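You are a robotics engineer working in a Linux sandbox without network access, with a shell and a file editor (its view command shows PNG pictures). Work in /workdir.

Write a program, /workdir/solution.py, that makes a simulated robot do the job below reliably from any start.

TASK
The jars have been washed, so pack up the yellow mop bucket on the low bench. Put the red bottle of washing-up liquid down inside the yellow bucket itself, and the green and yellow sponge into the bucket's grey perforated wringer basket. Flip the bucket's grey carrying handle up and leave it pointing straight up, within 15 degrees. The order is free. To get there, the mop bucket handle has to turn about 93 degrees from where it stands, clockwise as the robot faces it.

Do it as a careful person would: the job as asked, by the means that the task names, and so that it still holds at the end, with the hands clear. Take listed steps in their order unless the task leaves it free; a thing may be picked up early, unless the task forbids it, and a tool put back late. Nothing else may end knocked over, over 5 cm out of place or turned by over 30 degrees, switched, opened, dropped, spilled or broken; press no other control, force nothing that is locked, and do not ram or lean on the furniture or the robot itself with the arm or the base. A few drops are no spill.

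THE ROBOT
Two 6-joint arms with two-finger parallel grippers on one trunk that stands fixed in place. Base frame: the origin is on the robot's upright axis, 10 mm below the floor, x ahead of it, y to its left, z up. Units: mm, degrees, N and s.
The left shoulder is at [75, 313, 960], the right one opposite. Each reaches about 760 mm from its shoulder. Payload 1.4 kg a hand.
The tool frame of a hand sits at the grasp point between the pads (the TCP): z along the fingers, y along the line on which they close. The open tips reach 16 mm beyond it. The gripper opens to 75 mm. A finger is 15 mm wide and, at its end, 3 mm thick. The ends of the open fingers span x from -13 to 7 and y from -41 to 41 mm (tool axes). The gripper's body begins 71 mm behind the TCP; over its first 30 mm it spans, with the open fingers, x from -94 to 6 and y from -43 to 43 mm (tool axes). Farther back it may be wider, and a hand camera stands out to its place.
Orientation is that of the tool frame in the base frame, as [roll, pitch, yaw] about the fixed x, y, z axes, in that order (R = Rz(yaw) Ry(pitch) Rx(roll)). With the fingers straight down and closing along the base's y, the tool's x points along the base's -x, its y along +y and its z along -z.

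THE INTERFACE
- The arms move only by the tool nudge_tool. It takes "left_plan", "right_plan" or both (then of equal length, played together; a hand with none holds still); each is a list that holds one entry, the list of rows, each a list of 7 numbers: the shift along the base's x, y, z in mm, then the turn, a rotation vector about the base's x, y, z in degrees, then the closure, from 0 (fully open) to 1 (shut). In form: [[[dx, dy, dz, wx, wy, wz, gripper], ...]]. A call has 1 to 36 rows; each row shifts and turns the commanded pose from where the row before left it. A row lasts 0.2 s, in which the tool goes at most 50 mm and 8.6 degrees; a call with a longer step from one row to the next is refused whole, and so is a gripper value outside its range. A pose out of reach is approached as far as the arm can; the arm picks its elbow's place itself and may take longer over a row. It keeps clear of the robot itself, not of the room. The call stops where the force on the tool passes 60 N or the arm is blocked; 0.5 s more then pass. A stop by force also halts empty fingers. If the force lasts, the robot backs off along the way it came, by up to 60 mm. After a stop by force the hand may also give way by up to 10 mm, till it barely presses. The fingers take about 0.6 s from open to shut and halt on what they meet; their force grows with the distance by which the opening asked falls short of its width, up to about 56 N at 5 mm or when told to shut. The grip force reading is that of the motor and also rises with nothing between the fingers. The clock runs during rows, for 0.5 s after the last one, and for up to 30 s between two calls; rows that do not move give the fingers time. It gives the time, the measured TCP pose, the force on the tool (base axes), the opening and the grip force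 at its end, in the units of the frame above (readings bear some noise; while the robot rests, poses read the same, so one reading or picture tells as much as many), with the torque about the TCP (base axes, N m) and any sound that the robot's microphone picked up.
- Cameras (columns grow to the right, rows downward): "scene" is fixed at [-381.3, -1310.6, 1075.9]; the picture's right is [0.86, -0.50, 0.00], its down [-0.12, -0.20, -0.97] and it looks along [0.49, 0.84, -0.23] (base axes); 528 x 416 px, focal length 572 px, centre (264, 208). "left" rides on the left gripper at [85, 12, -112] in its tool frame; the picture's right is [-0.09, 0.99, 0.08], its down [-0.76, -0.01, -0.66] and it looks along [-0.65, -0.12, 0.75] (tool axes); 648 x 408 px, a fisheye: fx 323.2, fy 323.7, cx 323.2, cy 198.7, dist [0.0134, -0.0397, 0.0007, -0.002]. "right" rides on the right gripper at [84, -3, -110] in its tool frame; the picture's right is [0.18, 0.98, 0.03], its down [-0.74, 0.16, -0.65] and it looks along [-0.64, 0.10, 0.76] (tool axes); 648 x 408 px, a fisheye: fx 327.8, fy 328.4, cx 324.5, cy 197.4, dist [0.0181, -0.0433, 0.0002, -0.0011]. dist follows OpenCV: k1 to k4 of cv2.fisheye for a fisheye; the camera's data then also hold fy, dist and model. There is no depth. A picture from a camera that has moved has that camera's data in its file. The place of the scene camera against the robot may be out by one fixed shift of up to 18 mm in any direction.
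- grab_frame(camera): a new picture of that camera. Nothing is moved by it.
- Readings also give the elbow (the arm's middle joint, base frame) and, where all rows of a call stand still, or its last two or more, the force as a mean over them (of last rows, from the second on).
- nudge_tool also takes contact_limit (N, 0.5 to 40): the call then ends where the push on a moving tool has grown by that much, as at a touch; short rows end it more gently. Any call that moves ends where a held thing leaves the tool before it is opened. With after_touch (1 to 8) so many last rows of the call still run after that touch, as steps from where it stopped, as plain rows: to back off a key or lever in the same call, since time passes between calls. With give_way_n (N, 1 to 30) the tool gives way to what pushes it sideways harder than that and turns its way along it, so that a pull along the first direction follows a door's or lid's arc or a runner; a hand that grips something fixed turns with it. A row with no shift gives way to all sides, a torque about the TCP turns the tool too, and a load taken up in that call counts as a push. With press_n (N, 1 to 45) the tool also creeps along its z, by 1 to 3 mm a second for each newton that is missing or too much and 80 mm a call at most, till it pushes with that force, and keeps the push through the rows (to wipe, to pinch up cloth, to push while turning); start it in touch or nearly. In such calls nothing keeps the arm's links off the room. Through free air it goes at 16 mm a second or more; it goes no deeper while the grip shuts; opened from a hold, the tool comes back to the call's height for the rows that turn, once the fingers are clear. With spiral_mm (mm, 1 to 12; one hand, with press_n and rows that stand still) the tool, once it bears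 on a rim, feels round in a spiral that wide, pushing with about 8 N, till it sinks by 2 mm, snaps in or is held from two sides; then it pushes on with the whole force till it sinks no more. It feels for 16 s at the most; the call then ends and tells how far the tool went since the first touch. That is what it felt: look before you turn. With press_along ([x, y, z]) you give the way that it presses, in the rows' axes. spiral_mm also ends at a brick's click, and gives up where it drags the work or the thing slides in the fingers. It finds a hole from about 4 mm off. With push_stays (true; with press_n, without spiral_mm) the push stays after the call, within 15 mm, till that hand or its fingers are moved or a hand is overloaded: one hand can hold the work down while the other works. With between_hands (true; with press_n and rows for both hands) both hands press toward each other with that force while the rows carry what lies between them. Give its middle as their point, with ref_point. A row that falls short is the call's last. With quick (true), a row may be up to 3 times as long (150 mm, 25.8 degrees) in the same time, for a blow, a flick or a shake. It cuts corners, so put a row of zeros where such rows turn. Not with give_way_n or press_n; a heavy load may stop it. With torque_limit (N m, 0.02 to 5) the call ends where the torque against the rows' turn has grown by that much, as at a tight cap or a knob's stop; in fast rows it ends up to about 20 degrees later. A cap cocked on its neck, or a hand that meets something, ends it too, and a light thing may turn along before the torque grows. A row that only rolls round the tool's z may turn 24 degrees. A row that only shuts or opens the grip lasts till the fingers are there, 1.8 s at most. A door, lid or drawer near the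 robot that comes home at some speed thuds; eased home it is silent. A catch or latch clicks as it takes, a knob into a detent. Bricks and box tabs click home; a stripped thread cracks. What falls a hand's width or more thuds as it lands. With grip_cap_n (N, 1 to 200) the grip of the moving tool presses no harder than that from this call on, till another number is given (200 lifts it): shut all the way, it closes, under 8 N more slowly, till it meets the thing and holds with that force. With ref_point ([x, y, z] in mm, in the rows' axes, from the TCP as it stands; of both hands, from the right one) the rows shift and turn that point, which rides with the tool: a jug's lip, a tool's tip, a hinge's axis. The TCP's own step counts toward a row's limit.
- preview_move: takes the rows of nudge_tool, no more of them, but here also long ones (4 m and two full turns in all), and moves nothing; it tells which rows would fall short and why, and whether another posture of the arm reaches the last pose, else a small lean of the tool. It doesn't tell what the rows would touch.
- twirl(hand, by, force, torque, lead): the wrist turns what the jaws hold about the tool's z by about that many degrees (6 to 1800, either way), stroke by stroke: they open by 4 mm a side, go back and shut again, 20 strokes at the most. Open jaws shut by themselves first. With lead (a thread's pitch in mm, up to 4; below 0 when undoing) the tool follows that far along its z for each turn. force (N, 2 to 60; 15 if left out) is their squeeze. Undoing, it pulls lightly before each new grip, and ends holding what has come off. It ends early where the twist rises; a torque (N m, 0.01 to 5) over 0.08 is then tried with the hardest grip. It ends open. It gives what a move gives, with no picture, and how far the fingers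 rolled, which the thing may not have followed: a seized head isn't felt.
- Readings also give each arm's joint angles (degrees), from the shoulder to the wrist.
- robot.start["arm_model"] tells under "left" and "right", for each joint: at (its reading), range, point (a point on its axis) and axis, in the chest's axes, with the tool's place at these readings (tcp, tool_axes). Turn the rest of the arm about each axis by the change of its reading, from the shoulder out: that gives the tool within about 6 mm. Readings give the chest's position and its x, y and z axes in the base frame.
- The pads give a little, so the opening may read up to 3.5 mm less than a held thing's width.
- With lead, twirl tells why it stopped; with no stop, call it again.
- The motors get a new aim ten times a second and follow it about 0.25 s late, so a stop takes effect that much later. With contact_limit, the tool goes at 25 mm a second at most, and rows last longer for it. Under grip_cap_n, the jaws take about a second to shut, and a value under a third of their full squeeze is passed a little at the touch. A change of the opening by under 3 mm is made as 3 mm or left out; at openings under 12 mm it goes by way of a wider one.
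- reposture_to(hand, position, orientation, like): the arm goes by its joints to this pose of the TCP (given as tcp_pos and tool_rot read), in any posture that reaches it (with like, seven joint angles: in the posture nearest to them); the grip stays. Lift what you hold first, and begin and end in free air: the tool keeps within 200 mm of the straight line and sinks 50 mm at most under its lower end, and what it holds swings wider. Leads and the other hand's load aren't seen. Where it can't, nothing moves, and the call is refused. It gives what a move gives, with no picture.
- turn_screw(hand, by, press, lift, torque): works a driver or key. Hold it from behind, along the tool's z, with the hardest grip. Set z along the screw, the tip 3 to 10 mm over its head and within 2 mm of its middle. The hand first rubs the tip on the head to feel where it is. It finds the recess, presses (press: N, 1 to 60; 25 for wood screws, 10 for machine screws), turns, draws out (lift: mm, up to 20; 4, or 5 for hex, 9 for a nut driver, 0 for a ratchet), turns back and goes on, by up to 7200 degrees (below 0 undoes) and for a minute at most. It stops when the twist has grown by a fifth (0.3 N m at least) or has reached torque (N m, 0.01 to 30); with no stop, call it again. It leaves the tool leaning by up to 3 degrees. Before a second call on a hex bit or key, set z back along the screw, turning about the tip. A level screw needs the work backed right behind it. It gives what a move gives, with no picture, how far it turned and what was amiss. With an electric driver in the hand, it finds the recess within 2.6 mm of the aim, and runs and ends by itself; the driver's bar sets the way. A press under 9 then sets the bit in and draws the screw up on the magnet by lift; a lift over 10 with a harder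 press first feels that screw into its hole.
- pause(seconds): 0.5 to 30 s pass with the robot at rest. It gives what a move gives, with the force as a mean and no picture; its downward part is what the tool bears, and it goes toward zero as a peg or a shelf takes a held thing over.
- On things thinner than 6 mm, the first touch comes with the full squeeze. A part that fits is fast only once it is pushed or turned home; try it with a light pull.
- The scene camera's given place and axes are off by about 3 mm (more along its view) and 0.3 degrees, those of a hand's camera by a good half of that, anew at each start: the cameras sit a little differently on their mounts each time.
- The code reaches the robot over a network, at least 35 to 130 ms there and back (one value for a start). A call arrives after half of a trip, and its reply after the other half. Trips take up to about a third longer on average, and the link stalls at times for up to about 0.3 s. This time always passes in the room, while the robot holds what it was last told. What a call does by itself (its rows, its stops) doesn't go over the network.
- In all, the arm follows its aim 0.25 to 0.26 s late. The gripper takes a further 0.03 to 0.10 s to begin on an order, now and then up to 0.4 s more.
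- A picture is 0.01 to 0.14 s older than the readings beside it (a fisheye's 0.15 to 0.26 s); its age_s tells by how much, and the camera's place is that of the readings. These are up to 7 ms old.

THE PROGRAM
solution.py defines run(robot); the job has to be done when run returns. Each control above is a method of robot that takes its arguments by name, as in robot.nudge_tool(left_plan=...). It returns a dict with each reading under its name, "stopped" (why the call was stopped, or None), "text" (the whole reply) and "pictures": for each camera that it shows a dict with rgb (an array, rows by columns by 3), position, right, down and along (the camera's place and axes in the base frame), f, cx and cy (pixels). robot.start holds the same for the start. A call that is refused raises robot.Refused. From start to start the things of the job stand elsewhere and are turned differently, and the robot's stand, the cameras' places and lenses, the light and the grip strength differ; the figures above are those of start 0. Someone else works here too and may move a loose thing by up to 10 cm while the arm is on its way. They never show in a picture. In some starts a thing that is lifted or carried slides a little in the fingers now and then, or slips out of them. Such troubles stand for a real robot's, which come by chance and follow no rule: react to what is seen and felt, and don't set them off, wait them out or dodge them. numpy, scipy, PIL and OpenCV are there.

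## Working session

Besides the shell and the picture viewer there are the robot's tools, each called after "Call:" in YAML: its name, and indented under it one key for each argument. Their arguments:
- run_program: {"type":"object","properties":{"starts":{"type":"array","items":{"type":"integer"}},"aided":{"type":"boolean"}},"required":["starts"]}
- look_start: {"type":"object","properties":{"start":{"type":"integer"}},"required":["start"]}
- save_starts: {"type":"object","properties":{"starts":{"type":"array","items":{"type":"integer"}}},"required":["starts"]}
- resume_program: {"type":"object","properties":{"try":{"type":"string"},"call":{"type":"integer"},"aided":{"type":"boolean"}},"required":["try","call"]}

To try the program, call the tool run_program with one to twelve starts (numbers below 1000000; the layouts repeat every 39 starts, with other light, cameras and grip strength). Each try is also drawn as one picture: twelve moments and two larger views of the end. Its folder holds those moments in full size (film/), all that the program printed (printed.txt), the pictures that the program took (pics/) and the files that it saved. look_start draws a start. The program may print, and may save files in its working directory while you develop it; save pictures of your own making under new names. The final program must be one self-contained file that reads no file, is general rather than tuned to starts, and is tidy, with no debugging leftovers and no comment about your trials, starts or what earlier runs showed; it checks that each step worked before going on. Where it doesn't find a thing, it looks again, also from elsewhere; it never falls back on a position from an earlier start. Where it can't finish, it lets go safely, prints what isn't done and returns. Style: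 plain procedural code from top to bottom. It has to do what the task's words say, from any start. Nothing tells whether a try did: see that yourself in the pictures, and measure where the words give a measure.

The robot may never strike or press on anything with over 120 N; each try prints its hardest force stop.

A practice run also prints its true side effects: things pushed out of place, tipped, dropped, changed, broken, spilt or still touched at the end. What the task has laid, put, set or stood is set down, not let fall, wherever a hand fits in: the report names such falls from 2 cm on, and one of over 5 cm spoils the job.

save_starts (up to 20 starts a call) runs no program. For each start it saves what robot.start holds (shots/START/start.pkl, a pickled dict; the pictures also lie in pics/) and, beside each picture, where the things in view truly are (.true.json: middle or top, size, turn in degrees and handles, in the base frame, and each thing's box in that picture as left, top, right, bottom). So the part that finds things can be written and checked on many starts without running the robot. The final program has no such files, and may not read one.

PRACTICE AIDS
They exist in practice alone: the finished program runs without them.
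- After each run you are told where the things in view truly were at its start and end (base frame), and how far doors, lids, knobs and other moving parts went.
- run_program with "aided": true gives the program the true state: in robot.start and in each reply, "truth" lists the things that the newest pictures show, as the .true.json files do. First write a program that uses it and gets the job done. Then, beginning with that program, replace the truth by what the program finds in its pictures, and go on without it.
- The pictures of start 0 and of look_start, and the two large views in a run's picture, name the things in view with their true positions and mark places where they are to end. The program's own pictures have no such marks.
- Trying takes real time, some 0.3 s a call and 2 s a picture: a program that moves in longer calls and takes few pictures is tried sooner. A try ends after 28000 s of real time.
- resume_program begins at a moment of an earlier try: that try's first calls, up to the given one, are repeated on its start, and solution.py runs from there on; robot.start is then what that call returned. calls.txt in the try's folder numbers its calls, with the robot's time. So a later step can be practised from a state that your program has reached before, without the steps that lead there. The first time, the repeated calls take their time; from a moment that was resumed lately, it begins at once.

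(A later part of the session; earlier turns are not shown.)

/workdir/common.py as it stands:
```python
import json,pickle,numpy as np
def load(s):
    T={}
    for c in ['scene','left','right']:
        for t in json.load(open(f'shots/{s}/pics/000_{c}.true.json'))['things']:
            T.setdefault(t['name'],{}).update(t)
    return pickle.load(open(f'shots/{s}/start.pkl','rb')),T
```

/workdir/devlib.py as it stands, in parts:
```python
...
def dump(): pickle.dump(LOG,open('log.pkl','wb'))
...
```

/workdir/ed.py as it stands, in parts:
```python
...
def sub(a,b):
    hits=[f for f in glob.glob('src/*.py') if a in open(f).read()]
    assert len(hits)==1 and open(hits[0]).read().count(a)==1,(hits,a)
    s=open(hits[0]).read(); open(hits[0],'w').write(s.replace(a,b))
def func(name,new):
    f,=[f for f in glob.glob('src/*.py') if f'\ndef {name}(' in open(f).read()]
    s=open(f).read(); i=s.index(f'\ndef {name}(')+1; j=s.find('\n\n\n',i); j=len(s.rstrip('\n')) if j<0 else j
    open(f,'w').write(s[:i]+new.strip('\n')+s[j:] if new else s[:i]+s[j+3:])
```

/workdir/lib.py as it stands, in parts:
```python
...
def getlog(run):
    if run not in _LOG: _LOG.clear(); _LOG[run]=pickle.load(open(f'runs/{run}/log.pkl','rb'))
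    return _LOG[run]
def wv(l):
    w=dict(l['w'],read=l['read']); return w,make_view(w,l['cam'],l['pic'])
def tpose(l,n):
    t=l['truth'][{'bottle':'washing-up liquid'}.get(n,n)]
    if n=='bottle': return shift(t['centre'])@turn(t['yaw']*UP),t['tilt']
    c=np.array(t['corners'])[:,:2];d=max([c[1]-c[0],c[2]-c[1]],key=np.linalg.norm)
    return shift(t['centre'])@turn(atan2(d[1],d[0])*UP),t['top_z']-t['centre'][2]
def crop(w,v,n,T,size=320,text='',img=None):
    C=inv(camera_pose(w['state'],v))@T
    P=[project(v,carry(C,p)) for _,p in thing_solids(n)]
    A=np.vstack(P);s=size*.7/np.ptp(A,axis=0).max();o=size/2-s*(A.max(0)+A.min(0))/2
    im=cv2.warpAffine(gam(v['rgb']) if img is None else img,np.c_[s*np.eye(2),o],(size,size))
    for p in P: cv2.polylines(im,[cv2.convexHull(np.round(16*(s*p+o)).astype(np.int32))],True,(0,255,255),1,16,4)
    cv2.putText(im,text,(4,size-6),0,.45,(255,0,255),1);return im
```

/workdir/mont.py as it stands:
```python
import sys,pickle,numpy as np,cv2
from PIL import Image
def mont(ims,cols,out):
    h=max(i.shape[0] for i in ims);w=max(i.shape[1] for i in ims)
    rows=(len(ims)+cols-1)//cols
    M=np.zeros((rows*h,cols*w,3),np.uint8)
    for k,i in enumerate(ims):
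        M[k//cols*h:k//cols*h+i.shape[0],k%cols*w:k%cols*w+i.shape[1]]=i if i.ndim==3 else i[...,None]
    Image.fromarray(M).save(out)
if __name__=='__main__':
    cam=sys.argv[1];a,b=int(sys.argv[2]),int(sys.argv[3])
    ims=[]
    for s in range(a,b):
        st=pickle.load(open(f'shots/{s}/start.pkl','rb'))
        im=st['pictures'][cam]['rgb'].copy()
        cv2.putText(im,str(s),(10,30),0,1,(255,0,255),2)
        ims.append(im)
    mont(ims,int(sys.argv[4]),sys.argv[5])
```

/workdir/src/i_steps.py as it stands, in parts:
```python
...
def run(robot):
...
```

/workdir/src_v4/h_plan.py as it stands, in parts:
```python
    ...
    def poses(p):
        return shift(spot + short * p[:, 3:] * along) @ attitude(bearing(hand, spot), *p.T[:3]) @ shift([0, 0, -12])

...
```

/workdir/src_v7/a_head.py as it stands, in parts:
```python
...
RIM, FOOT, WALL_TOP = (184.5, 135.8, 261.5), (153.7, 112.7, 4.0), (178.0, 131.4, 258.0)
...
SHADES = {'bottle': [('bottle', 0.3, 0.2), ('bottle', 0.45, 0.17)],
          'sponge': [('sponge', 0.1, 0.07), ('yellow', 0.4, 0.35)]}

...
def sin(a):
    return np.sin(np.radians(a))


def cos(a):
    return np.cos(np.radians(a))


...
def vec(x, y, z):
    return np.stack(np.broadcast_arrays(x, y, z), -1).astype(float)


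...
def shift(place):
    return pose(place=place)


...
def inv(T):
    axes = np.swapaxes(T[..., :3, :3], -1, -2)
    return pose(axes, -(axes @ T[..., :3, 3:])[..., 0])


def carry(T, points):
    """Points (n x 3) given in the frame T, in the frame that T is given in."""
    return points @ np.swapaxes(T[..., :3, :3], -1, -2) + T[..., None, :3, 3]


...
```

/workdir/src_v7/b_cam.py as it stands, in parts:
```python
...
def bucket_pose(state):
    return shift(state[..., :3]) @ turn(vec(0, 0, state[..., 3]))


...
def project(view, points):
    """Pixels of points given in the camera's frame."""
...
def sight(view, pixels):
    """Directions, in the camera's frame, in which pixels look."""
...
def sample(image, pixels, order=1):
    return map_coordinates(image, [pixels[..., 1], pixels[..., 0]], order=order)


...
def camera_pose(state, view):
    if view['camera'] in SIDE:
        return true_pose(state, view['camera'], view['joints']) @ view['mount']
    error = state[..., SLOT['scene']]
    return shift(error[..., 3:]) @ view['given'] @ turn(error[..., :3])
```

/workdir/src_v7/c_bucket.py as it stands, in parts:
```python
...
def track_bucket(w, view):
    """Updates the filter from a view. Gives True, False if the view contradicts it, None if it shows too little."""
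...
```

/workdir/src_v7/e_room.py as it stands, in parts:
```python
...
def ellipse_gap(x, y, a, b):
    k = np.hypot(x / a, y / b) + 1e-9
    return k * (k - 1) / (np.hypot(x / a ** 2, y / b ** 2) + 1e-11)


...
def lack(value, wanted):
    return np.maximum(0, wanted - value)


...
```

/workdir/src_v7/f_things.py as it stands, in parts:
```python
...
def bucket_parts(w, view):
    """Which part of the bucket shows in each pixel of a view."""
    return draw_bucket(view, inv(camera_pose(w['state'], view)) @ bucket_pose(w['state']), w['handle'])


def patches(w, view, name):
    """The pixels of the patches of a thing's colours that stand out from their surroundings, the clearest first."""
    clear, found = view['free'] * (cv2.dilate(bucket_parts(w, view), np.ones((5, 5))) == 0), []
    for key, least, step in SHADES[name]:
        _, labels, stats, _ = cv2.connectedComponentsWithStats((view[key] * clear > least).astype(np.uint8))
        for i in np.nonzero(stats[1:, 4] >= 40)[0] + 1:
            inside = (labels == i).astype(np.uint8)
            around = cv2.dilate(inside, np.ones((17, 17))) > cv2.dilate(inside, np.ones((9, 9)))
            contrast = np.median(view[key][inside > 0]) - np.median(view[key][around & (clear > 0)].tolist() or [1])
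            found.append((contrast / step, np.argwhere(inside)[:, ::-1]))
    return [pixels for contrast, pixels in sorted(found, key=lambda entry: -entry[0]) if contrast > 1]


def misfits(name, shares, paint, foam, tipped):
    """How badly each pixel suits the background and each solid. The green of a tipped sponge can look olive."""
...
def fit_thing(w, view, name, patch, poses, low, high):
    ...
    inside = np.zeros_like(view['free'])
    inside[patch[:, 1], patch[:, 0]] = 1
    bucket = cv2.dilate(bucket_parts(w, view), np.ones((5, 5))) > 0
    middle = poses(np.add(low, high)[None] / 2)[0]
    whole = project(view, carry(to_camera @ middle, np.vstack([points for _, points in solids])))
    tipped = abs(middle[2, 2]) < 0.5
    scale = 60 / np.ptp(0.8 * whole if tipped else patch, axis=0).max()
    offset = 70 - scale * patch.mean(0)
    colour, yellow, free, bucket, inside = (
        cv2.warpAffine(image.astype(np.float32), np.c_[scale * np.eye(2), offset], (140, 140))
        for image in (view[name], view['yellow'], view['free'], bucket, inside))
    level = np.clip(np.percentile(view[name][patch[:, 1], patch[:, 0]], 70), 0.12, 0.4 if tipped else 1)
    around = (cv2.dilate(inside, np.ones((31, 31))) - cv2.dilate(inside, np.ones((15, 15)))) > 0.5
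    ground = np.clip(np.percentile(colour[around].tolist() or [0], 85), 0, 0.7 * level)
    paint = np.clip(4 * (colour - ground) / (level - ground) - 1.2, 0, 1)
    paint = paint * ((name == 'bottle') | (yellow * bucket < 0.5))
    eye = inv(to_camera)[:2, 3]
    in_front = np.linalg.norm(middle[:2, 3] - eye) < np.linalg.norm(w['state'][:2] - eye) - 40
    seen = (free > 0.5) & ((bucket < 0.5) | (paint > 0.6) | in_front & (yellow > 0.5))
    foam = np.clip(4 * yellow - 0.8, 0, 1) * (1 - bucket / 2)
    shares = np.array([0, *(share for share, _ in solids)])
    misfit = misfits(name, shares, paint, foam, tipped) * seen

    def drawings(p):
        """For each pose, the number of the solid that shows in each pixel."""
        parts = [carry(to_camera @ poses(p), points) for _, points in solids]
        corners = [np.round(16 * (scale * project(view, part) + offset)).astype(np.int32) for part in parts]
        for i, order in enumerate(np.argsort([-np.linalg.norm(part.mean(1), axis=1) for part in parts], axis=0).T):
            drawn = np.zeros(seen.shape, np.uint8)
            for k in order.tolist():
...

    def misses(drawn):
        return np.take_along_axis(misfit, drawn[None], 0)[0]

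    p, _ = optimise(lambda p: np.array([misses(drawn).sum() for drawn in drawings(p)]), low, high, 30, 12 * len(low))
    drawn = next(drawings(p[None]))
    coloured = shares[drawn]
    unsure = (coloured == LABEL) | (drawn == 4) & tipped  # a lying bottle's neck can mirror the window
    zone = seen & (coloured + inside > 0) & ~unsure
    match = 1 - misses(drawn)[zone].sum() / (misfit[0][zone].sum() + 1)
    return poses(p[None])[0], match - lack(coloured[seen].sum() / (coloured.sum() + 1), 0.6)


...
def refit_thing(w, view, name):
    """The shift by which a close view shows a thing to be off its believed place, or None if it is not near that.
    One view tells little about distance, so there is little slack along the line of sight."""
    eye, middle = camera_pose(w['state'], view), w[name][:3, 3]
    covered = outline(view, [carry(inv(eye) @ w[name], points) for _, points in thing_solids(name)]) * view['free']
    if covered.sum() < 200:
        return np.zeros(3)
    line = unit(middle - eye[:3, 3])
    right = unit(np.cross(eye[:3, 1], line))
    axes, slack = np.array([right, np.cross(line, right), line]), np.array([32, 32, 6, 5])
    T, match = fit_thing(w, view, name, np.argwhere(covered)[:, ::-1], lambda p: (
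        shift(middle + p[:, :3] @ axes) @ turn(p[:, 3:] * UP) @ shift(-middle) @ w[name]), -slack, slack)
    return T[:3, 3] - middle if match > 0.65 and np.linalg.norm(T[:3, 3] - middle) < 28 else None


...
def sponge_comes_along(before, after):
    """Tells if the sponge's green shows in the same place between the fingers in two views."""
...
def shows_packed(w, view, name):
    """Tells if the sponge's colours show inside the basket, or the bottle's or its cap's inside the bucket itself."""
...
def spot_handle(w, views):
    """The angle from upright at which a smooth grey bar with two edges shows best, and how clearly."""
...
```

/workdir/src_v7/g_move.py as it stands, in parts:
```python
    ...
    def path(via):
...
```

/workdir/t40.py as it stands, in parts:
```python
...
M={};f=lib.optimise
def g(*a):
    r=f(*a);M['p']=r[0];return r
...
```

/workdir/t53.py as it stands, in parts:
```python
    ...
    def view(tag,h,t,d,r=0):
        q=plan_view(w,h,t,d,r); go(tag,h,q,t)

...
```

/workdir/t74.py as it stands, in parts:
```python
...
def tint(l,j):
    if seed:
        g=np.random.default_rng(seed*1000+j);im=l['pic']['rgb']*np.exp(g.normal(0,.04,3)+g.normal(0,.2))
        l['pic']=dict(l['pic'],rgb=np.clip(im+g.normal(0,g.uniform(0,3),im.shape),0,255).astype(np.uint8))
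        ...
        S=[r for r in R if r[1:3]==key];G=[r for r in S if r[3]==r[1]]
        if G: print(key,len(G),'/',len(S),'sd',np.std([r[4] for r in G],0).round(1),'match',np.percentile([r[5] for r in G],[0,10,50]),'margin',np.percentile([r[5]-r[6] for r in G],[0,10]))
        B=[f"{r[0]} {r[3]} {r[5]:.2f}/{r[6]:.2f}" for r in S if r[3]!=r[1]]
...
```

```bash
cd /workdir && export OMP_NUM_THREADS=1 OPENBLAS_NUM_THREADS=1; echo BEFORE; python t74.py near,refit 1 | cut -c1-260; cat ed.py | head -30; python - <<'E'
from ed import *
func('misfits','''def misfits(name, shares, paint, foam, shade, tipped):
    """How badly each pixel suits the background and each solid. The green of a tipped sponge can look olive, and
    then only its deeper shade tells it from the foam."""
    misfit = (paint - shares[:, None, None]) ** 2
    if name == 'sponge':
        misfit[0] = np.maximum(misfit[0], 0.4 * foam ** 2)
        misfit[1] = (0.4 + 0.2 * paint) * (1 - foam) ** 2 + 0.05 * paint
        misfit[2] *= 0.15 - 0.12 * foam if tipped else 1 - 0.4 * foam
        misfit[2] += 0.4 * tipped * foam * np.clip(2 - 5 * shade, 0, 1)
    return misfit
''')
sub('''    colour, yellow, free, bucket, inside = (
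        cv2.warpAffine(image.astype(np.float32), np.c_[scale * np.eye(2), offset], (140, 140))
        for image in (view[name], view['yellow'], view['free'], bucket, inside))
''','''    shade = np.percentile(view['light'][inside > 0], 90) - view['light']
    colour, yellow, shade, free, bucket, inside = (
        cv2.warpAffine(image.astype(np.float32), np.c_[scale * np.eye(2), offset], (140, 140))
        for image in (view[name] * (shade > -0.35), view['yellow'], shade, view['free'], bucket, inside))
''')
sub("misfits(name, shares, paint, foam, tipped) * seen","misfits(name, shares, paint, foam, shade, tipped) * seen")
E
echo AFTER; python t74.py near,refit | cut -c1-260;  python t74.py near,refit 1 | cut -c1-260
```

```text
BEFORE
('flat', 'near') 108 / 109 sd [4.8 4.2 2.4] match [0.88 0.93 0.96] margin [0.15 0.23]
     ('flat', 'near') 1 ['039_50_30 none -9.00/0.00']
('flat', 'refit') 123 / 129 sd [6.6 5.2 3.4] match [0.67 0.95 0.98] margin [0.67 0.95]
     ('flat', 'refit') 6 ['021_9_19 none 0.46/0.00', '021_9_20 none 0.40/0.00', '023_31_28 none 0.63/0.00', '036_87_33 none 0.37/0.00', '043_2043_13 none 0.50/0.00', '050_3908_15 none 0.38/0.00']
('flip', 'near') 29 / 29 sd [3.5 1.9 1.3] match [0.85 0.86 0.89] margin [0.14 0.17]
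('flip', 'refit') 12 / 12 sd [3.1 2.9 3.2] match [0.91 0.92 0.97] margin [0.91 0.92]
('side', 'near') 20 / 20 sd [3.8 2.4 1.3] match [0.86 0.86 0.96] margin [0.08 0.15]
('side', 'refit') 2 / 2 sd [0.2 0.  1.7] match [0.96 0.96 0.97] margin [0.96 0.96]
     ('wrong', 'refit') 2 ['050_3910_36 side 0.83/0.83', '050_3910_37 side 0.78/0.78']

import glob
def sub(a,b):
    hits=[f for f in glob.glob('src/*.py') if a in open(f).read()]
    assert len(hits)==1 and open(hits[0]).read().count(a)==1,(hits,a)
    s=open(hits[0]).read(); open(hits[0],'w').write(s.replace(a,b))
def func(name,new):
    f,=[f for f in glob.glob('src/*.py') if f'\ndef {name}(' in open(f).read()]
    s=open(f).read(); i=s.index(f'\ndef {name}(')+1; j=s.find('\n\n\n',i); j=len(s.rstrip('\n')) if j<0 else j
    open(f,'w').write(s[:i]+new.strip('\n')+s[j:] if new else s[:i]+s[j+3:])
AFTER
('flat', 'near') 109 / 109 sd [4.9 3.5 2.4] match [0.9  0.93 0.96] margin [0.2  0.24]
('flat', 'refit') 129 / 129 sd [6.5 5.4 3.3] match [0.89 0.95 0.98] margin [0.89 0.95]
('flip', 'near') 26 / 29 sd [3.5 1.7 1.3] match [0.83 0.85 0.91] margin [0.09 0.22]
     ('flip', 'near') 3 ['050_3910_34 side 0.84/0.86', '050_3910_35 side 0.84/0.86', '050_3910_44 side 0.86/0.86']
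('flip', 'refit') 12 / 12 sd [3.1 2.7 3.2] match [0.95 0.95 0.97] margin [0.95 0.95]
('side', 'near') 20 / 20 sd [3.6 2.7 1.3] match [0.9  0.9  0.95] margin [0.14 0.15]
('side', 'refit') 2 / 2 sd [0.5 0.2 0.5] match [0.99 0.99 0.99] margin [0.99 0.99]
     ('wrong', 'refit') 2 ['050_3910_36 side 0.79/0.79', '050_3910_37 side 0.76/0.76']
('flat', 'near') 108 / 109 sd [4.8 4.2 2.4] match [0.88 0.93 0.96] margin [0.15 0.23]
     ('flat', 'near') 1 ['039_50_30 none -9.00/0.00']
('flat', 'refit') 127 / 129 sd [6.5 5.2 3.4] match [0.82 0.95 0.98] margin [0.82 0.95]
     ('flat', 'refit') 2 ['021_9_20 none 0.44/0.00', '036_87_33 none 0.37/0.00']
('flip', 'near') 29 / 29 sd [3.5 1.9 1.3] match [0.85 0.86 0.89] margin [0.14 0.2 ]
('flip', 'refit') 12 / 12 sd [3.1 2.9 3.2] match [0.91 0.92 0.97] margin [0.91 0.92]
('side', 'near') 20 / 20 sd [3.8 2.5 1.3] match [0.85 0.86 0.95] margin [0.07 0.14]
('side', 'refit') 2 / 2 sd [0.  0.  1.6] match [0.96 0.96 0.97] margin [0.96 0.96]
     ('wrong', 'refit') 2 ['050_3910_36 side 0.80/0.80', '050_3910_37 side 0.73/0.73']
```

```bash
cd /workdir && export OMP_NUM_THREADS=1 OPENBLAS_NUM_THREADS=1; python - <<'E'
from ed import *
func('misfits','''def misfits(name, shares, paint, foam, lit, tipped):
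    """How badly each pixel suits the background and each solid. The green of a tipped sponge can look olive, and
    then only its deeper shade tells it from the foam."""
    misfit = (paint - shares[:, None, None]) ** 2
    if name == 'sponge':
        misfit[0] = np.maximum(misfit[0], 0.4 * foam ** 2)
        misfit[1] = (0.4 + 0.2 * paint) * (1 - foam) ** 2 + 0.05 * paint
        misfit[2] = misfit[2] * (0.15 - 0.12 * foam) + 0.4 * lit if tipped else misfit[2] * (1 - 0.4 * foam)
    return misfit
''')
sub('''    shares = np.array([0, *(share for share, _ in solids)])
''','''    lit, shares = foam * np.clip(2 - 5 * shade, 0, 1), np.array([0, *(share for share, _ in solids)])
''')
sub("misfits(name, shares, paint, foam, shade, tipped) * seen","misfits(name, shares, paint, foam, lit, tipped) * seen")
sub("zone = seen & (coloured + inside > 0) & ~unsure","zone = seen & ((coloured + inside > 0) | tipped & (lit > 0.6)) & ~unsure")
E
python t74.py near | cut -c1-260; cat > t75.py <<'E'
# overlay for tinted benchmark cases: t75.py kinds seed names...
import sys
from t74 import *
ims=[]
for j,(f,r,k) in enumerate(D):
    if f[10:-4].rsplit('_',1)[0] in sys.argv[3:]:
        l=pickle.load(open(f,'rb'));tint(l,j);w,v=wv(l);track_bucket(w,v);M=[];ff=lib.fit_thing
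        lib.fit_thing=lambda *a:(lambda r:(M.append(r),r)[1])(ff(*a));(refit_thing if k=='refit' else spot_thing)(w,v,'sponge');lib.fit_thing=ff
        T,m=max(M,key=lambda e:e[1],default=(tpose(l,'sponge')[0],-9));mp=np.dstack([v['yellow'],3*v['sponge'],0*v['yellow']])
        ims+=[crop(w,v,'sponge',T,240,f'{f[10:-4]} {m:.2f}'),crop(w,v,'sponge',T,240,img=(255*np.clip(mp,0,1)).astype(np.uint8))]
mont(ims,6,'v/a.png')
E
python t75.py near,refit 1 039_50_30 021_9_20 036_87_33
```

```text
('flat', 'near') 109 / 109 sd [4.9 3.5 2.4] match [0.9  0.93 0.96] margin [0.24 0.29]
('flip', 'near') 29 / 29 sd [3.5 1.7 1.3] match [0.83 0.85 0.9 ] margin [0.11 0.19]
('side', 'near') 20 / 20 sd [3.6 2.7 1.3] match [0.88 0.9  0.93] margin [0.14 0.19]
```

View /workdir/v/a.png

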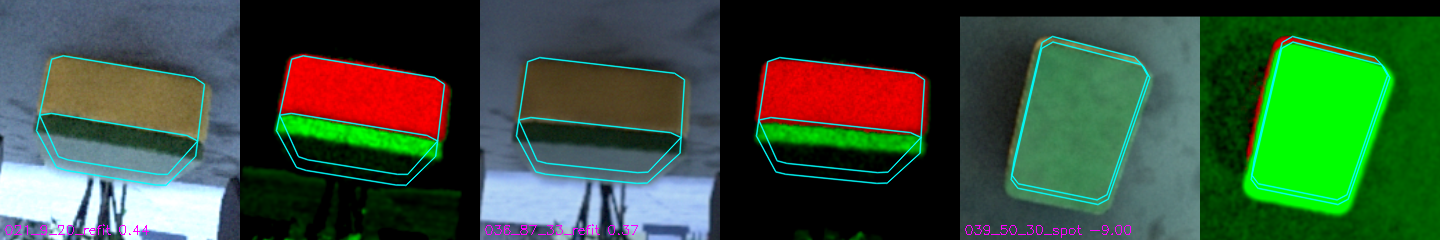

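```bash
cd /workdir && export OMP_NUM_THREADS=1 OPENBLAS_NUM_THREADS=1; python - <<'E'
from ed import *
sub("'sponge': [('sponge', 0.1, 0.07), ('yellow', 0.4, 0.35)]}","'sponge': [('sponge', 0.1, 0.07), ('sponge', 0.22, 0.09), ('yellow', 0.4, 0.35)]}")
E
cat > t76.py <<'E'
# refit on a displaced belief: t76.py name
from lib import *
from multiprocessing import Pool
import lib
name=sys.argv[1];F=sorted(glob.glob(f'sv/{name}*refit.pkl'))
def one(j):
    l=pickle.load(open(F[j],'rb'));w,v=wv(l);g=np.random.default_rng(j);out=[];ff=lib.fit_thing;M=[]
    lib.fit_thing=lambda *a:(lambda r:(M.append(r),r)[1])(ff(*a))
    for d in(0,g.uniform(35,60),g.uniform(60,100)):
        a=g.uniform(0,360);M.clear();u=dict(w);u[name]=shift(d*vec(cos(a),sin(a),0))@w[name];refit_thing(u,v,name)
        out.append((M[0][1],np.linalg.norm((M[0][0]-u[name])[:3,3])) if M else (9,0))
    lib.fit_thing=ff;return out
R=np.array(Pool(2).map(one,range(len(F))))
for i in range(3): print(i,'unseen',(R[:,i,0]==9).sum(),[(t,int(((R[:,i,0]>t)&(R[:,i,0]<9)&(R[:,i,1]<28)).sum())) for t in(.8,.65,.5,.35,.2,.05)],len(R))
E
python t76.py sponge; python t76.py bottle
```

```text
0 unseen 0 [(0.8, 176), (0.65, 176), (0.5, 178), (0.35, 184), (0.2, 185), (0.05, 185)] 186
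1 unseen 0 [(0.8, 7), (0.65, 9), (0.5, 10), (0.35, 12), (0.2, 13), (0.05, 13)] 186
2 unseen 0 [(0.8, 3), (0.65, 3), (0.5, 3), (0.35, 3), (0.2, 3), (0.05, 3)] 186
0 unseen 0 [(0.8, 186), (0.65, 186), (0.5, 186), (0.35, 186), (0.2, 186), (0.05, 186)] 186
1 unseen 0 [(0.8, 12), (0.65, 13), (0.5, 13), (0.35, 13), (0.2, 13), (0.05, 13)] 186
2 unseen 0 [(0.8, 2), (0.65, 2), (0.5, 2), (0.35, 2), (0.2, 2), (0.05, 2)] 186
```

```bash
cd /workdir && export OMP_NUM_THREADS=1 OPENBLAS_NUM_THREADS=1; python - <<'E'
from ed import *
sub("if match > 0.65 and np.linalg.norm","if match > 0.3 and np.linalg.norm")
E
sed -i 's/^        if G: print/        if G and len(sys.argv)<4: print/' t74.py; for s in 1 2 3; do echo seed $s; python t74.py near,refit,far $s q | cut -c1-260; done
```

```text
seed 1
     ('flip', 'near') 2 ['039_127_84 flat 0.90/0.87', '050_3910_44 flat 0.85/0.92']
     ('wrong', 'refit') 2 ['050_3910_36 side 0.68/0.68', '050_3910_37 side 0.67/0.67']
seed 2
     ('flat', 'refit') 1 ['022_15_12 none 0.22/0.00']
     ('flip', 'near') 3 ['039_127_86 side 0.31/0.93', '050_3910_41 flat 0.91/0.96', '050_3910_43 flat 0.87/0.90']
     ('wrong', 'refit') 2 ['050_3910_36 side 0.66/0.66', '050_3910_37 side 0.63/0.63']
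seed 3
     ('flat', 'refit') 1 ['023_26_21 none -0.12/0.00']
     ('flip', 'near') 3 ['039_127_86 side 0.30/0.92', '042_49_144 flat 0.88/0.89', '042_88_53 flat 0.87/0.91']
     ('side', 'near') 1 ['042_49_141 flat 0.87/0.84']
     ('wrong', 'refit') 2 ['050_3910_36 side 0.66/0.66', '050_3910_37 side 0.68/0.68']
```

```bash
cd /workdir && export OMP_NUM_THREADS=1 OPENBLAS_NUM_THREADS=1; cat > t77.py <<'E'
# bottle benchmark: t77.py seed
from lib import *
from multiprocessing import Pool
import lib,collections,re
seed=int(sys.argv[1])
if not os.path.exists('idx_bottle.pkl'):
    out=[];C=collections.Counter()
    for f in sorted(glob.glob('sv/bottle*'),key=lambda f:[int(x) for x in re.findall(r'\d+',f)]):
        l=pickle.load(open(f,'rb'))
        if 'washing-up liquid' not in l['truth']: continue
        w,v=wv(l);T,t=tpose(l,'bottle');eye=camera_pose(w['state'],v);d=np.linalg.norm(eye[:3,3]-T[:3,3])
        x,y,z=carry(inv(bucket_pose(w['state'])),T[None,:3,3])[0]
        if z<0 or ellipse_gap(x,y,*FOOT[:2])<0: continue
        P=project(v,carry(inv(eye)@T,vec(*np.meshgrid([-15,0,15],[-12,0,12],[-20,20])).reshape(-1,3)))
        k='refit' if 'refit' in f else 'scene' if l['cam']=='scene' else 'near' if d<450 else 'far'
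        if k!='refit' and sample(v['free']*(bucket_parts(w,v)==0),P,0).mean()<.9: continue
        r='lying' if t>45 else 'up';key=(f.split('_')[1],f.split('_')[2],r,k,tuple(np.round(T[:3,3]/20)));C[key]+=1
        if C[key]<=1: out.append((f,r,k))
    pickle.dump(out,open('idx_bottle.pkl','wb'))
D=pickle.load(open('idx_bottle.pkl','rb'))
def cls(T): return 'up' if T[2,2]>.7 else 'lying'
def tint(l,j):
    if seed:
        g=np.random.default_rng(seed*1000+j);im=l['pic']['rgb']*np.exp(g.normal(0,.04,3)+g.normal(0,.2))
        l['pic']=dict(l['pic'],rgb=np.clip(im+g.normal(0,g.uniform(0,3),im.shape),0,255).astype(np.uint8))
def one(j):
    f,r,k=D[j];l=pickle.load(open(f,'rb'));tint(l,j);w,v=wv(l);track_bucket(w,v);M={};ff=lib.fit_thing
    def g(*a):
        x=ff(*a);M[cls(x[0])]=max(M.get(cls(x[0]),-9),x[1]);return x
    lib.fit_thing=g;x=(refit_thing if k=='refit' else spot_thing)(w,v,'bottle');lib.fit_thing=ff
    T=tpose(l,'bottle')[0];P=x if k!='refit' or x is None else shift(x)@w['bottle']
    return f[10:-4].rsplit('_',1)[0],r,k,'none' if P is None else cls(P) if np.linalg.norm((P-T)[:3,3])<35 else 'off',None if P is None else (P-T)[:3,3],M.get(r,-9),max([m for c,m in M.items() if c!=r],default=0)
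if __name__=='__main__':
    R=Pool(2).map(one,range(len(D)),1)
    for key in sorted({r[1:3] for r in R}):
        S=[r for r in R if r[1:3]==key];G=[r for r in S if r[3]==r[1]]
        if G and len(sys.argv)<3: print(key,len(G),'/',len(S),'sd',np.std([r[4] for r in G],0).round(1),'match',np.percentile([r[5] for r in G],[0,10,50]),'margin',np.percentile([r[5]-r[6] for r in G],[0,10]))
        B=[f"{r[0]} {r[3]} {r[5]:.2f}/{r[6]:.2f}" for r in S if r[3]!=r[1]]
        if B: print('    ',key,len(B),B[:6])
E
python t77.py 0 | cut -c1-260; python t77.py 1 q | cut -c1-260
```

```text
('up', 'far') 8 / 8 sd [2.8 3.2 2.6] match [0.92 0.92 0.95] margin [0.08 0.11]
('up', 'near') 88 / 88 sd [4.9 2.6 2.7] match [0.65 0.81 0.93] margin [0.18 0.31]
('up', 'refit') 88 / 88 sd [5.8 3.4 3.8] match [0.88 0.94 0.97] margin [0.88 0.94]
```

```bash
cd /workdir && export OMP_NUM_THREADS=1 OPENBLAS_NUM_THREADS=1; cat > t78.py <<'E'
import sys; sys.argv=['','near,refit,far','1']
import t74
from t74 import *
A={'flat':[],'flip':[]}
for j,(f,r,k) in enumerate(D):
    if r not in A: continue
    for s in ((0,1) if r=='flat' else range(6)):
        t74.seed=s;l=pickle.load(open(f,'rb'));tint(l,j);w,v=wv(l);T=tpose(l,'sponge')[0]
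        P=project(v,carry(inv(camera_pose(w['state'],v))@T,vec(*np.meshgrid([-20,0,20],[-12,0,12],[15])).reshape(-1,3)))
        A[r].append((np.median(sample(v['sponge'],P)),np.median(sample(v['yellow'],P))))
for r in A:
    a=np.array(A[r]);print(r,'green',np.percentile(a[:,0],[0,2,50,90,98,100]),'yellow',np.percentile(a[:,1],[0,2,10,50,98,100]))
a=np.array(A['flip']);print(a[np.argsort(-a[:,0])[:8]].T);a=np.array(A['flat']);print(a[np.argsort(-a[:,1])[:8]].T)
E
python t78.py
```

```text
flat green [0.02 0.07 0.26 0.35 0.39 0.43] yellow [0. 0. 0. 0. 0. 0.]
flip green [-0.18 -0.1   0.    0.07  0.1   0.14] yellow [0.46 0.52 0.59 0.69 0.86 0.92]
[[0.14 0.13 0.13 0.1  0.1  0.1  0.09 0.09]
 [0.6  0.52 0.54 0.69 0.66 0.62 0.54 0.75]]
[[0.34 0.37 0.33 0.37 0.33 0.3  0.34 0.34]
 [0.   0.   0.   0.   0.   0.   0.   0.  ]]
```

```bash
cd /workdir && export OMP_NUM_THREADS=1 OPENBLAS_NUM_THREADS=1; python - <<'E'
from ed import *
sub("(yellow * bucket < 0.5))","(yellow < 0.42))")
E
python t74.py near,refit,far,scene | cut -c1-200; for s in 1 2 3; do echo seed $s; python t74.py near,refit,far $s q | cut -c1-260 | grep -v wrong; done
```

```text
('flat', 'far') 20 / 20 sd [4.9 2.9 2.2] match [0.92 0.92 0.96] margin [0.19 0.22]
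('flat', 'near') 109 / 109 sd [4.9 3.5 2.4] match [0.9  0.93 0.96] margin [0.24 0.29]
('flat', 'refit') 129 / 129 sd [6.5 5.4 3.3] match [0.89 0.95 0.98] margin [0.89 0.95]
('flat', 'scene') 2 / 2 sd [0.  0.4 0.2] match [0.92 0.93 0.93] margin [0.11 0.13]
('flip', 'near') 29 / 29 sd [3.3 1.6 1.3] match [0.84 0.85 0.9 ] margin [0.19 0.23]
('flip', 'refit') 12 / 12 sd [3.  2.7 3.3] match [0.95 0.96 0.97] margin [0.95 0.96]
('side', 'far') 9 / 9 sd [1.9 1.8 1.2] match [0.88 0.89 0.92] margin [0.09 0.14]
('side', 'near') 20 / 20 sd [3.5 2.5 1.3] match [0.88 0.9  0.93] margin [0.2 0.2]
('side', 'refit') 2 / 2 sd [0.6 0.2 0.5] match [0.98 0.98 0.98] margin [0.98 0.98]
     ('wrong', 'refit') 2 ['050_3910_36 side 0.60/0.60', '050_3910_37 side 0.61/0.61']
seed 1
seed 2
     ('flat', 'refit') 1 ['022_15_12 none 0.22/0.00']
     ('flip', 'near') 1 ['039_127_86 side 0.31/0.93']
seed 3
     ('flat', 'refit') 1 ['023_26_21 none -0.12/0.00']
     ('flip', 'near') 1 ['039_127_86 side 0.30/0.92']
```

```bash
cd /workdir && export OMP_NUM_THREADS=1 OPENBLAS_NUM_THREADS=1; python t75.py near,refit,far 2 022_15_12 039_127_86 && cp v/a.png v/b.png && python t75.py near,refit,far 3 023_26_21 && python -c "
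from PIL import Image;import numpy as np
a,b=(np.array(Image.open(f'v/{x}.png')) for x in 'ab');Image.fromarray(np.hstack([b[:,:960],a[:,:480]])).save('v/a.png')"
```

```text
(no output)
```

View /workdir/v/a.png

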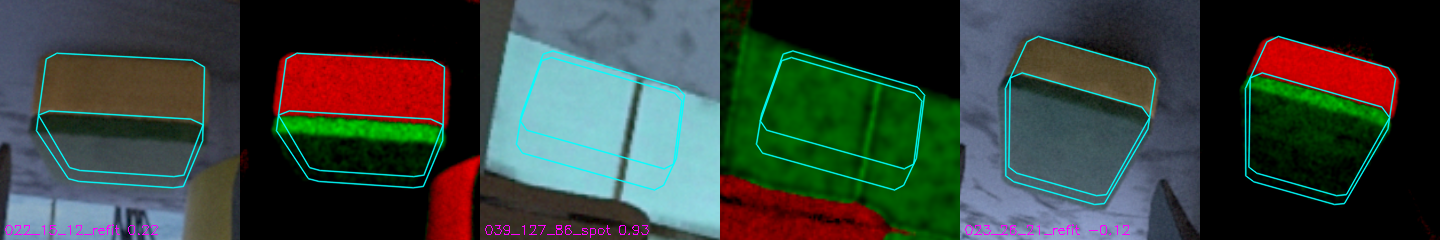

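```bash
cd /workdir && export OMP_NUM_THREADS=1 OPENBLAS_NUM_THREADS=1; python - <<'E'
from ed import *
sub("""    zone = seen & ((coloured + inside > 0) | tipped & (lit > 0.6)) & ~unsure
""","""    margin = cv2.dilate(drawn, np.ones((17, 17))) * (name == 'sponge')
    zone = seen & (coloured + inside + margin > 0) & ~unsure
""")
E
sed -i 's/for t in(.8,.65,.5,.35,.2,.05)/for t in(.65,.3,0,-.5,-1,-3)/' t76.py; python t76.py sponge
python t74.py near,refit,far,scene | cut -c1-200; for s in 2 3; do echo seed $s; python t74.py near,refit,far $s q | cut -c1-260 | grep -v wrong; done
```

```text
0 unseen 0 [(0.65, 176), (0.3, 182), (0, 185), (-0.5, 185), (-1, 185), (-3, 185)] 186
1 unseen 0 [(0.65, 10), (0.3, 13), (0, 14), (-0.5, 14), (-1, 14), (-3, 14)] 186
2 unseen 0 [(0.65, 3), (0.3, 3), (0, 3), (-0.5, 4), (-1, 5), (-3, 5)] 186
('flat', 'far') 20 / 20 sd [4.9 2.9 2.2] match [0.9  0.91 0.92] margin [0.2  0.21]
('flat', 'near') 109 / 109 sd [4.9 3.5 2.4] match [0.81 0.92 0.95] margin [0.22 0.27]
('flat', 'refit') 129 / 129 sd [6.5 5.4 3.3] match [0.87 0.92 0.97] margin [0.87 0.92]
('flat', 'scene') 2 / 2 sd [0.  0.4 0.2] match [0.87 0.88 0.9 ] margin [0.07 0.09]
('flip', 'near') 29 / 29 sd [3.2 1.6 1.3] match [0.78 0.78 0.81] margin [0.05 0.07]
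('flip', 'refit') 12 / 12 sd [3.  2.7 3.3] match [0.86 0.87 0.92] margin [0.86 0.87]
('side', 'far') 9 / 9 sd [1.9 1.8 1.2] match [0.86 0.89 0.91] margin [0.1  0.15]
('side', 'near') 20 / 20 sd [3.5 2.5 1.3] match [0.87 0.88 0.91] margin [0.2  0.21]
('side', 'refit') 2 / 2 sd [0.6 0.2 0.5] match [0.98 0.98 0.98] margin [0.98 0.98]
     ('wrong', 'refit') 2 ['050_3910_36 side 0.60/0.60', '050_3910_37 side 0.60/0.60']
seed 2
     ('flat', 'refit') 1 ['022_15_12 none 0.21/0.00']
     ('flip', 'near') 8 ['039_127_83 none 0.73/0.77', '039_127_84 side 0.76/0.82', '039_127_86 side 0.84/0.85', '042_49_147 end 0.84/0.85', '050_3910_34 none 0.77/0.68', '050_3910_35 none 0.72/0.69']
seed 3
     ('flat', 'refit') 1 ['023_26_21 none -0.12/0.00']
     ('flip', 'near') 5 ['039_127_83 none 0.49/0.77', '039_127_86 side 0.84/0.84', '050_3910_34 none 0.77/0.60', '050_3910_41 none 0.77/0.65', '050_3910_44 none 0.75/0.58']
```

```bash
cd /workdir && export OMP_NUM_THREADS=1 OPENBLAS_NUM_THREADS=1; python - <<'E'
from ed import *
sub("""    margin = cv2.dilate(drawn, np.ones((17, 17))) * (name == 'sponge')
    zone = seen & (coloured + inside + margin > 0) & ~unsure
""","""    zone = seen & ((coloured + inside > 0) | tipped & (lit > 0.6)) & ~unsure
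""")
sub("""    return poses(p[None])[0], match - lack(coloured[seen].sum() / (coloured.sum() + 1), 0.6)
""","""    in_view, spill = coloured[seen].sum() / (coloured.sum() + 1), np.mean(paint[fringe(drawn, 11)].tolist() or [0])
    return poses(p[None])[0], match - lack(in_view, 0.6) - lack(0.25, spill)
""")
sub("""    around = (cv2.dilate(inside, np.ones((31, 31))) - cv2.dilate(inside, np.ones((15, 15)))) > 0.5
    ground = np.clip(np.percentile(colour[around].tolist() or [0], 85), 0, 0.7 * level)
""","""    ground = np.clip(np.percentile(colour[fringe(inside, 15)].tolist() or [0], 85), 0, 0.7 * level)
""")
sub("""            inside = (labels == i).astype(np.uint8)
            around = cv2.dilate(inside, np.ones((17, 17))) > cv2.dilate(inside, np.ones((9, 9)))
            contrast = np.median(view[key][inside > 0]) - np.median(view[key][around & (clear > 0)].tolist() or [1])
""","""            inside, around = labels == i, fringe(labels == i, 9) & (clear > 0)
            contrast = np.median(view[key][inside]) - np.median(view[key][around].tolist() or [1])
""")
sub('''def patches(w, view, name):''','''def fringe(mask, size):
    """The pixels that lie from half of this size to all of it outside a mask."""
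    outer, inner = (cv2.dilate((mask > 0.5).astype(np.uint8), np.ones((side, side))) for side in (2 * size - 1, size))
    return outer > inner


def patches(w, view, name):''')
sub("if match > 0.3 and np.linalg.norm","if match > -0.3 and np.linalg.norm")
sub('''    One view tells little about distance, so there is little slack along the line of sight."""''','''    One view tells little about distance, so there is little slack along the line of sight. A poor match will do,
    as sheen hides the colour of a face that is seen at a flat angle."""''')
E
python t76.py bottle
python t74.py near,refit,far,scene | cut -c1-200| grep -v wrong; for s in 2 3; do echo seed $s; python t74.py near,refit,far $s q | cut -c1-260 | grep -v wrong; done
```

```text
0 unseen 0 [(0.65, 186), (0.3, 186), (0, 186), (-0.5, 186), (-1, 186), (-3, 186)] 186
1 unseen 0 [(0.65, 13), (0.3, 13), (0, 13), (-0.5, 13), (-1, 13), (-3, 13)] 186
2 unseen 0 [(0.65, 2), (0.3, 2), (0, 2), (-0.5, 2), (-1, 2), (-3, 2)] 186
('flat', 'far') 20 / 20 sd [4.9 2.9 2.2] match [0.92 0.92 0.96] margin [0.19 0.22]
('flat', 'near') 109 / 109 sd [5.  3.4 2.4] match [0.9  0.93 0.96] margin [0.24 0.29]
('flat', 'refit') 129 / 129 sd [6.5 5.4 3.3] match [0.89 0.95 0.98] margin [0.89 0.95]
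('flat', 'scene') 2 / 2 sd [0.1 0.1 0.2] match [0.92 0.92 0.93] margin [0.11 0.13]
('flip', 'near') 29 / 29 sd [3.3 1.6 1.3] match [0.84 0.85 0.9 ] margin [0.19 0.23]
('flip', 'refit') 12 / 12 sd [3.  2.6 3.4] match [0.95 0.95 0.97] margin [0.95 0.95]
('side', 'far') 9 / 9 sd [2.  1.7 1.2] match [0.88 0.9  0.92] margin [0.1  0.14]
('side', 'near') 20 / 20 sd [3.5 2.5 1.3] match [0.88 0.9  0.93] margin [0.2 0.2]
('side', 'refit') 2 / 2 sd [0.6 0.2 0.5] match [0.98 0.98 0.98] margin [0.98 0.98]
seed 2
seed 3
     ('flip', 'near') 1 ['039_127_83 none 0.64/0.77']
```

```bash
cd /workdir && export OMP_NUM_THREADS=1 OPENBLAS_NUM_THREADS=1; cat > t79.py <<'E'
# shows_packed / comes_along / handle under tints
from lib import *
from multiprocessing import Pool
import re,collections
def tinted(l,seed):
    if not seed: return l
    g=np.random.default_rng(seed);im=l['pic']['rgb']*np.exp(g.normal(0,.04,3)+g.normal(0,.2))
    return dict(l,pic=dict(l['pic'],rgb=np.clip(im+g.normal(0,g.uniform(0,3),im.shape),0,255).astype(np.uint8)))
def one(run):
    import copy
    L=getlog(run);txt=open(f'runs/{run}/full.txt').read();out=[];n0=int(run[9:])
    def get(i,s):
        w,v=wv(dict(tinted(L[i],s and s*10000+n0),w=copy.deepcopy(L[i]['w'])));v['tracked']=track_bucket(w,v);return w,v
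    for s in(0,1,2):
        for i,n in re.findall(r'\[(\d+) c\d+ t\d+\] packed (\w+) True',txt):
            w,v=get(int(i),s);out.append((run,s,n+' in',shows_packed(w,v,n)));out.append((run,s,'tracked',bool(v['tracked'])))
        for i in(5,6,8,9):
            w,v=get(i,s)
            for n in('sponge','bottle'): out.append((run,s,n+' out',not shows_packed(w,v,n)))
        for i,r in re.findall(r'\[(\d+) c\d+ t\d+\] along (\w+)',txt):
            out.append((run,s,'along '+r,str(bool(sponge_comes_along(get(int(i)-1,s)[1],get(int(i),s)[1])))==r))
        i=max(i for i,l in enumerate(L) if 'raise_handle/inspect' in l['tag'])
        a=get(i,s)[1];w,b=get(i+1,s);out.append((run,s,'handle',abs(spot_handle(w,[a,b])[0]-L[i]['truth']['mop bucket handle']['now'])<4))
    return out
if __name__=='__main__':
    runs=[os.path.basename(p) for a in('043_*','048_*','050_*') for p in sorted(glob.glob('runs/'+a))]
    R=sum(Pool(2).map(one,runs,1),[])
    for k in sorted({r[2] for r in R}): print(k,[f"{sum(r[3] for r in R if r[1:3]==(s,k))}/{sum(r[1:3]==(s,k) for r in R)}" for s in(0,1,2)],[(r[0][9:],r[1]) for r in R if r[2]==k and not r[3]][:8])
E
grep -n "tracked" src/*.py | cut -c1-150; time python t79.py
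```

```text
src/f_things.py:170:    return bool(view['tracked'] and cv2.erode((shows & inside).astype(np.uint8), disc).any())
src/g_move.py:14:    view['tracked'] = track_bucket(w, view)
src/g_move.py:15:    if view['tracked'] is False:multiprocessing.pool.RemoteTraceback: 
"""
Traceback (most recent call last):
  File "/workdir/t79.py", line 21, in one
    out.append((run,s,'along '+r,str(bool(sponge_comes_along(get(int(i)-1,s)[1],get(int(i),s)[1])))==r))
                                          ~~~~~~~~~~~~~~~~~~^^^^^^^^^^^^^^^^^^^^^^^^^^^^^^^^^^^^^
  File "<string>", line 688, in sponge_comes_along
KeyError: 'mount'
"""

The above exception was the direct cause of the following exception:

Traceback (most recent call last):
  File "/workdir/t79.py", line 27, in <module>
    R=sum(Pool(2).map(one,runs,1),[])
          ~~~~~~~~~~~^^^^^^^^^^^^
KeyError: 'mount'

real	0m49.072s
user	1m27.143s
sys	0m2.508s
```

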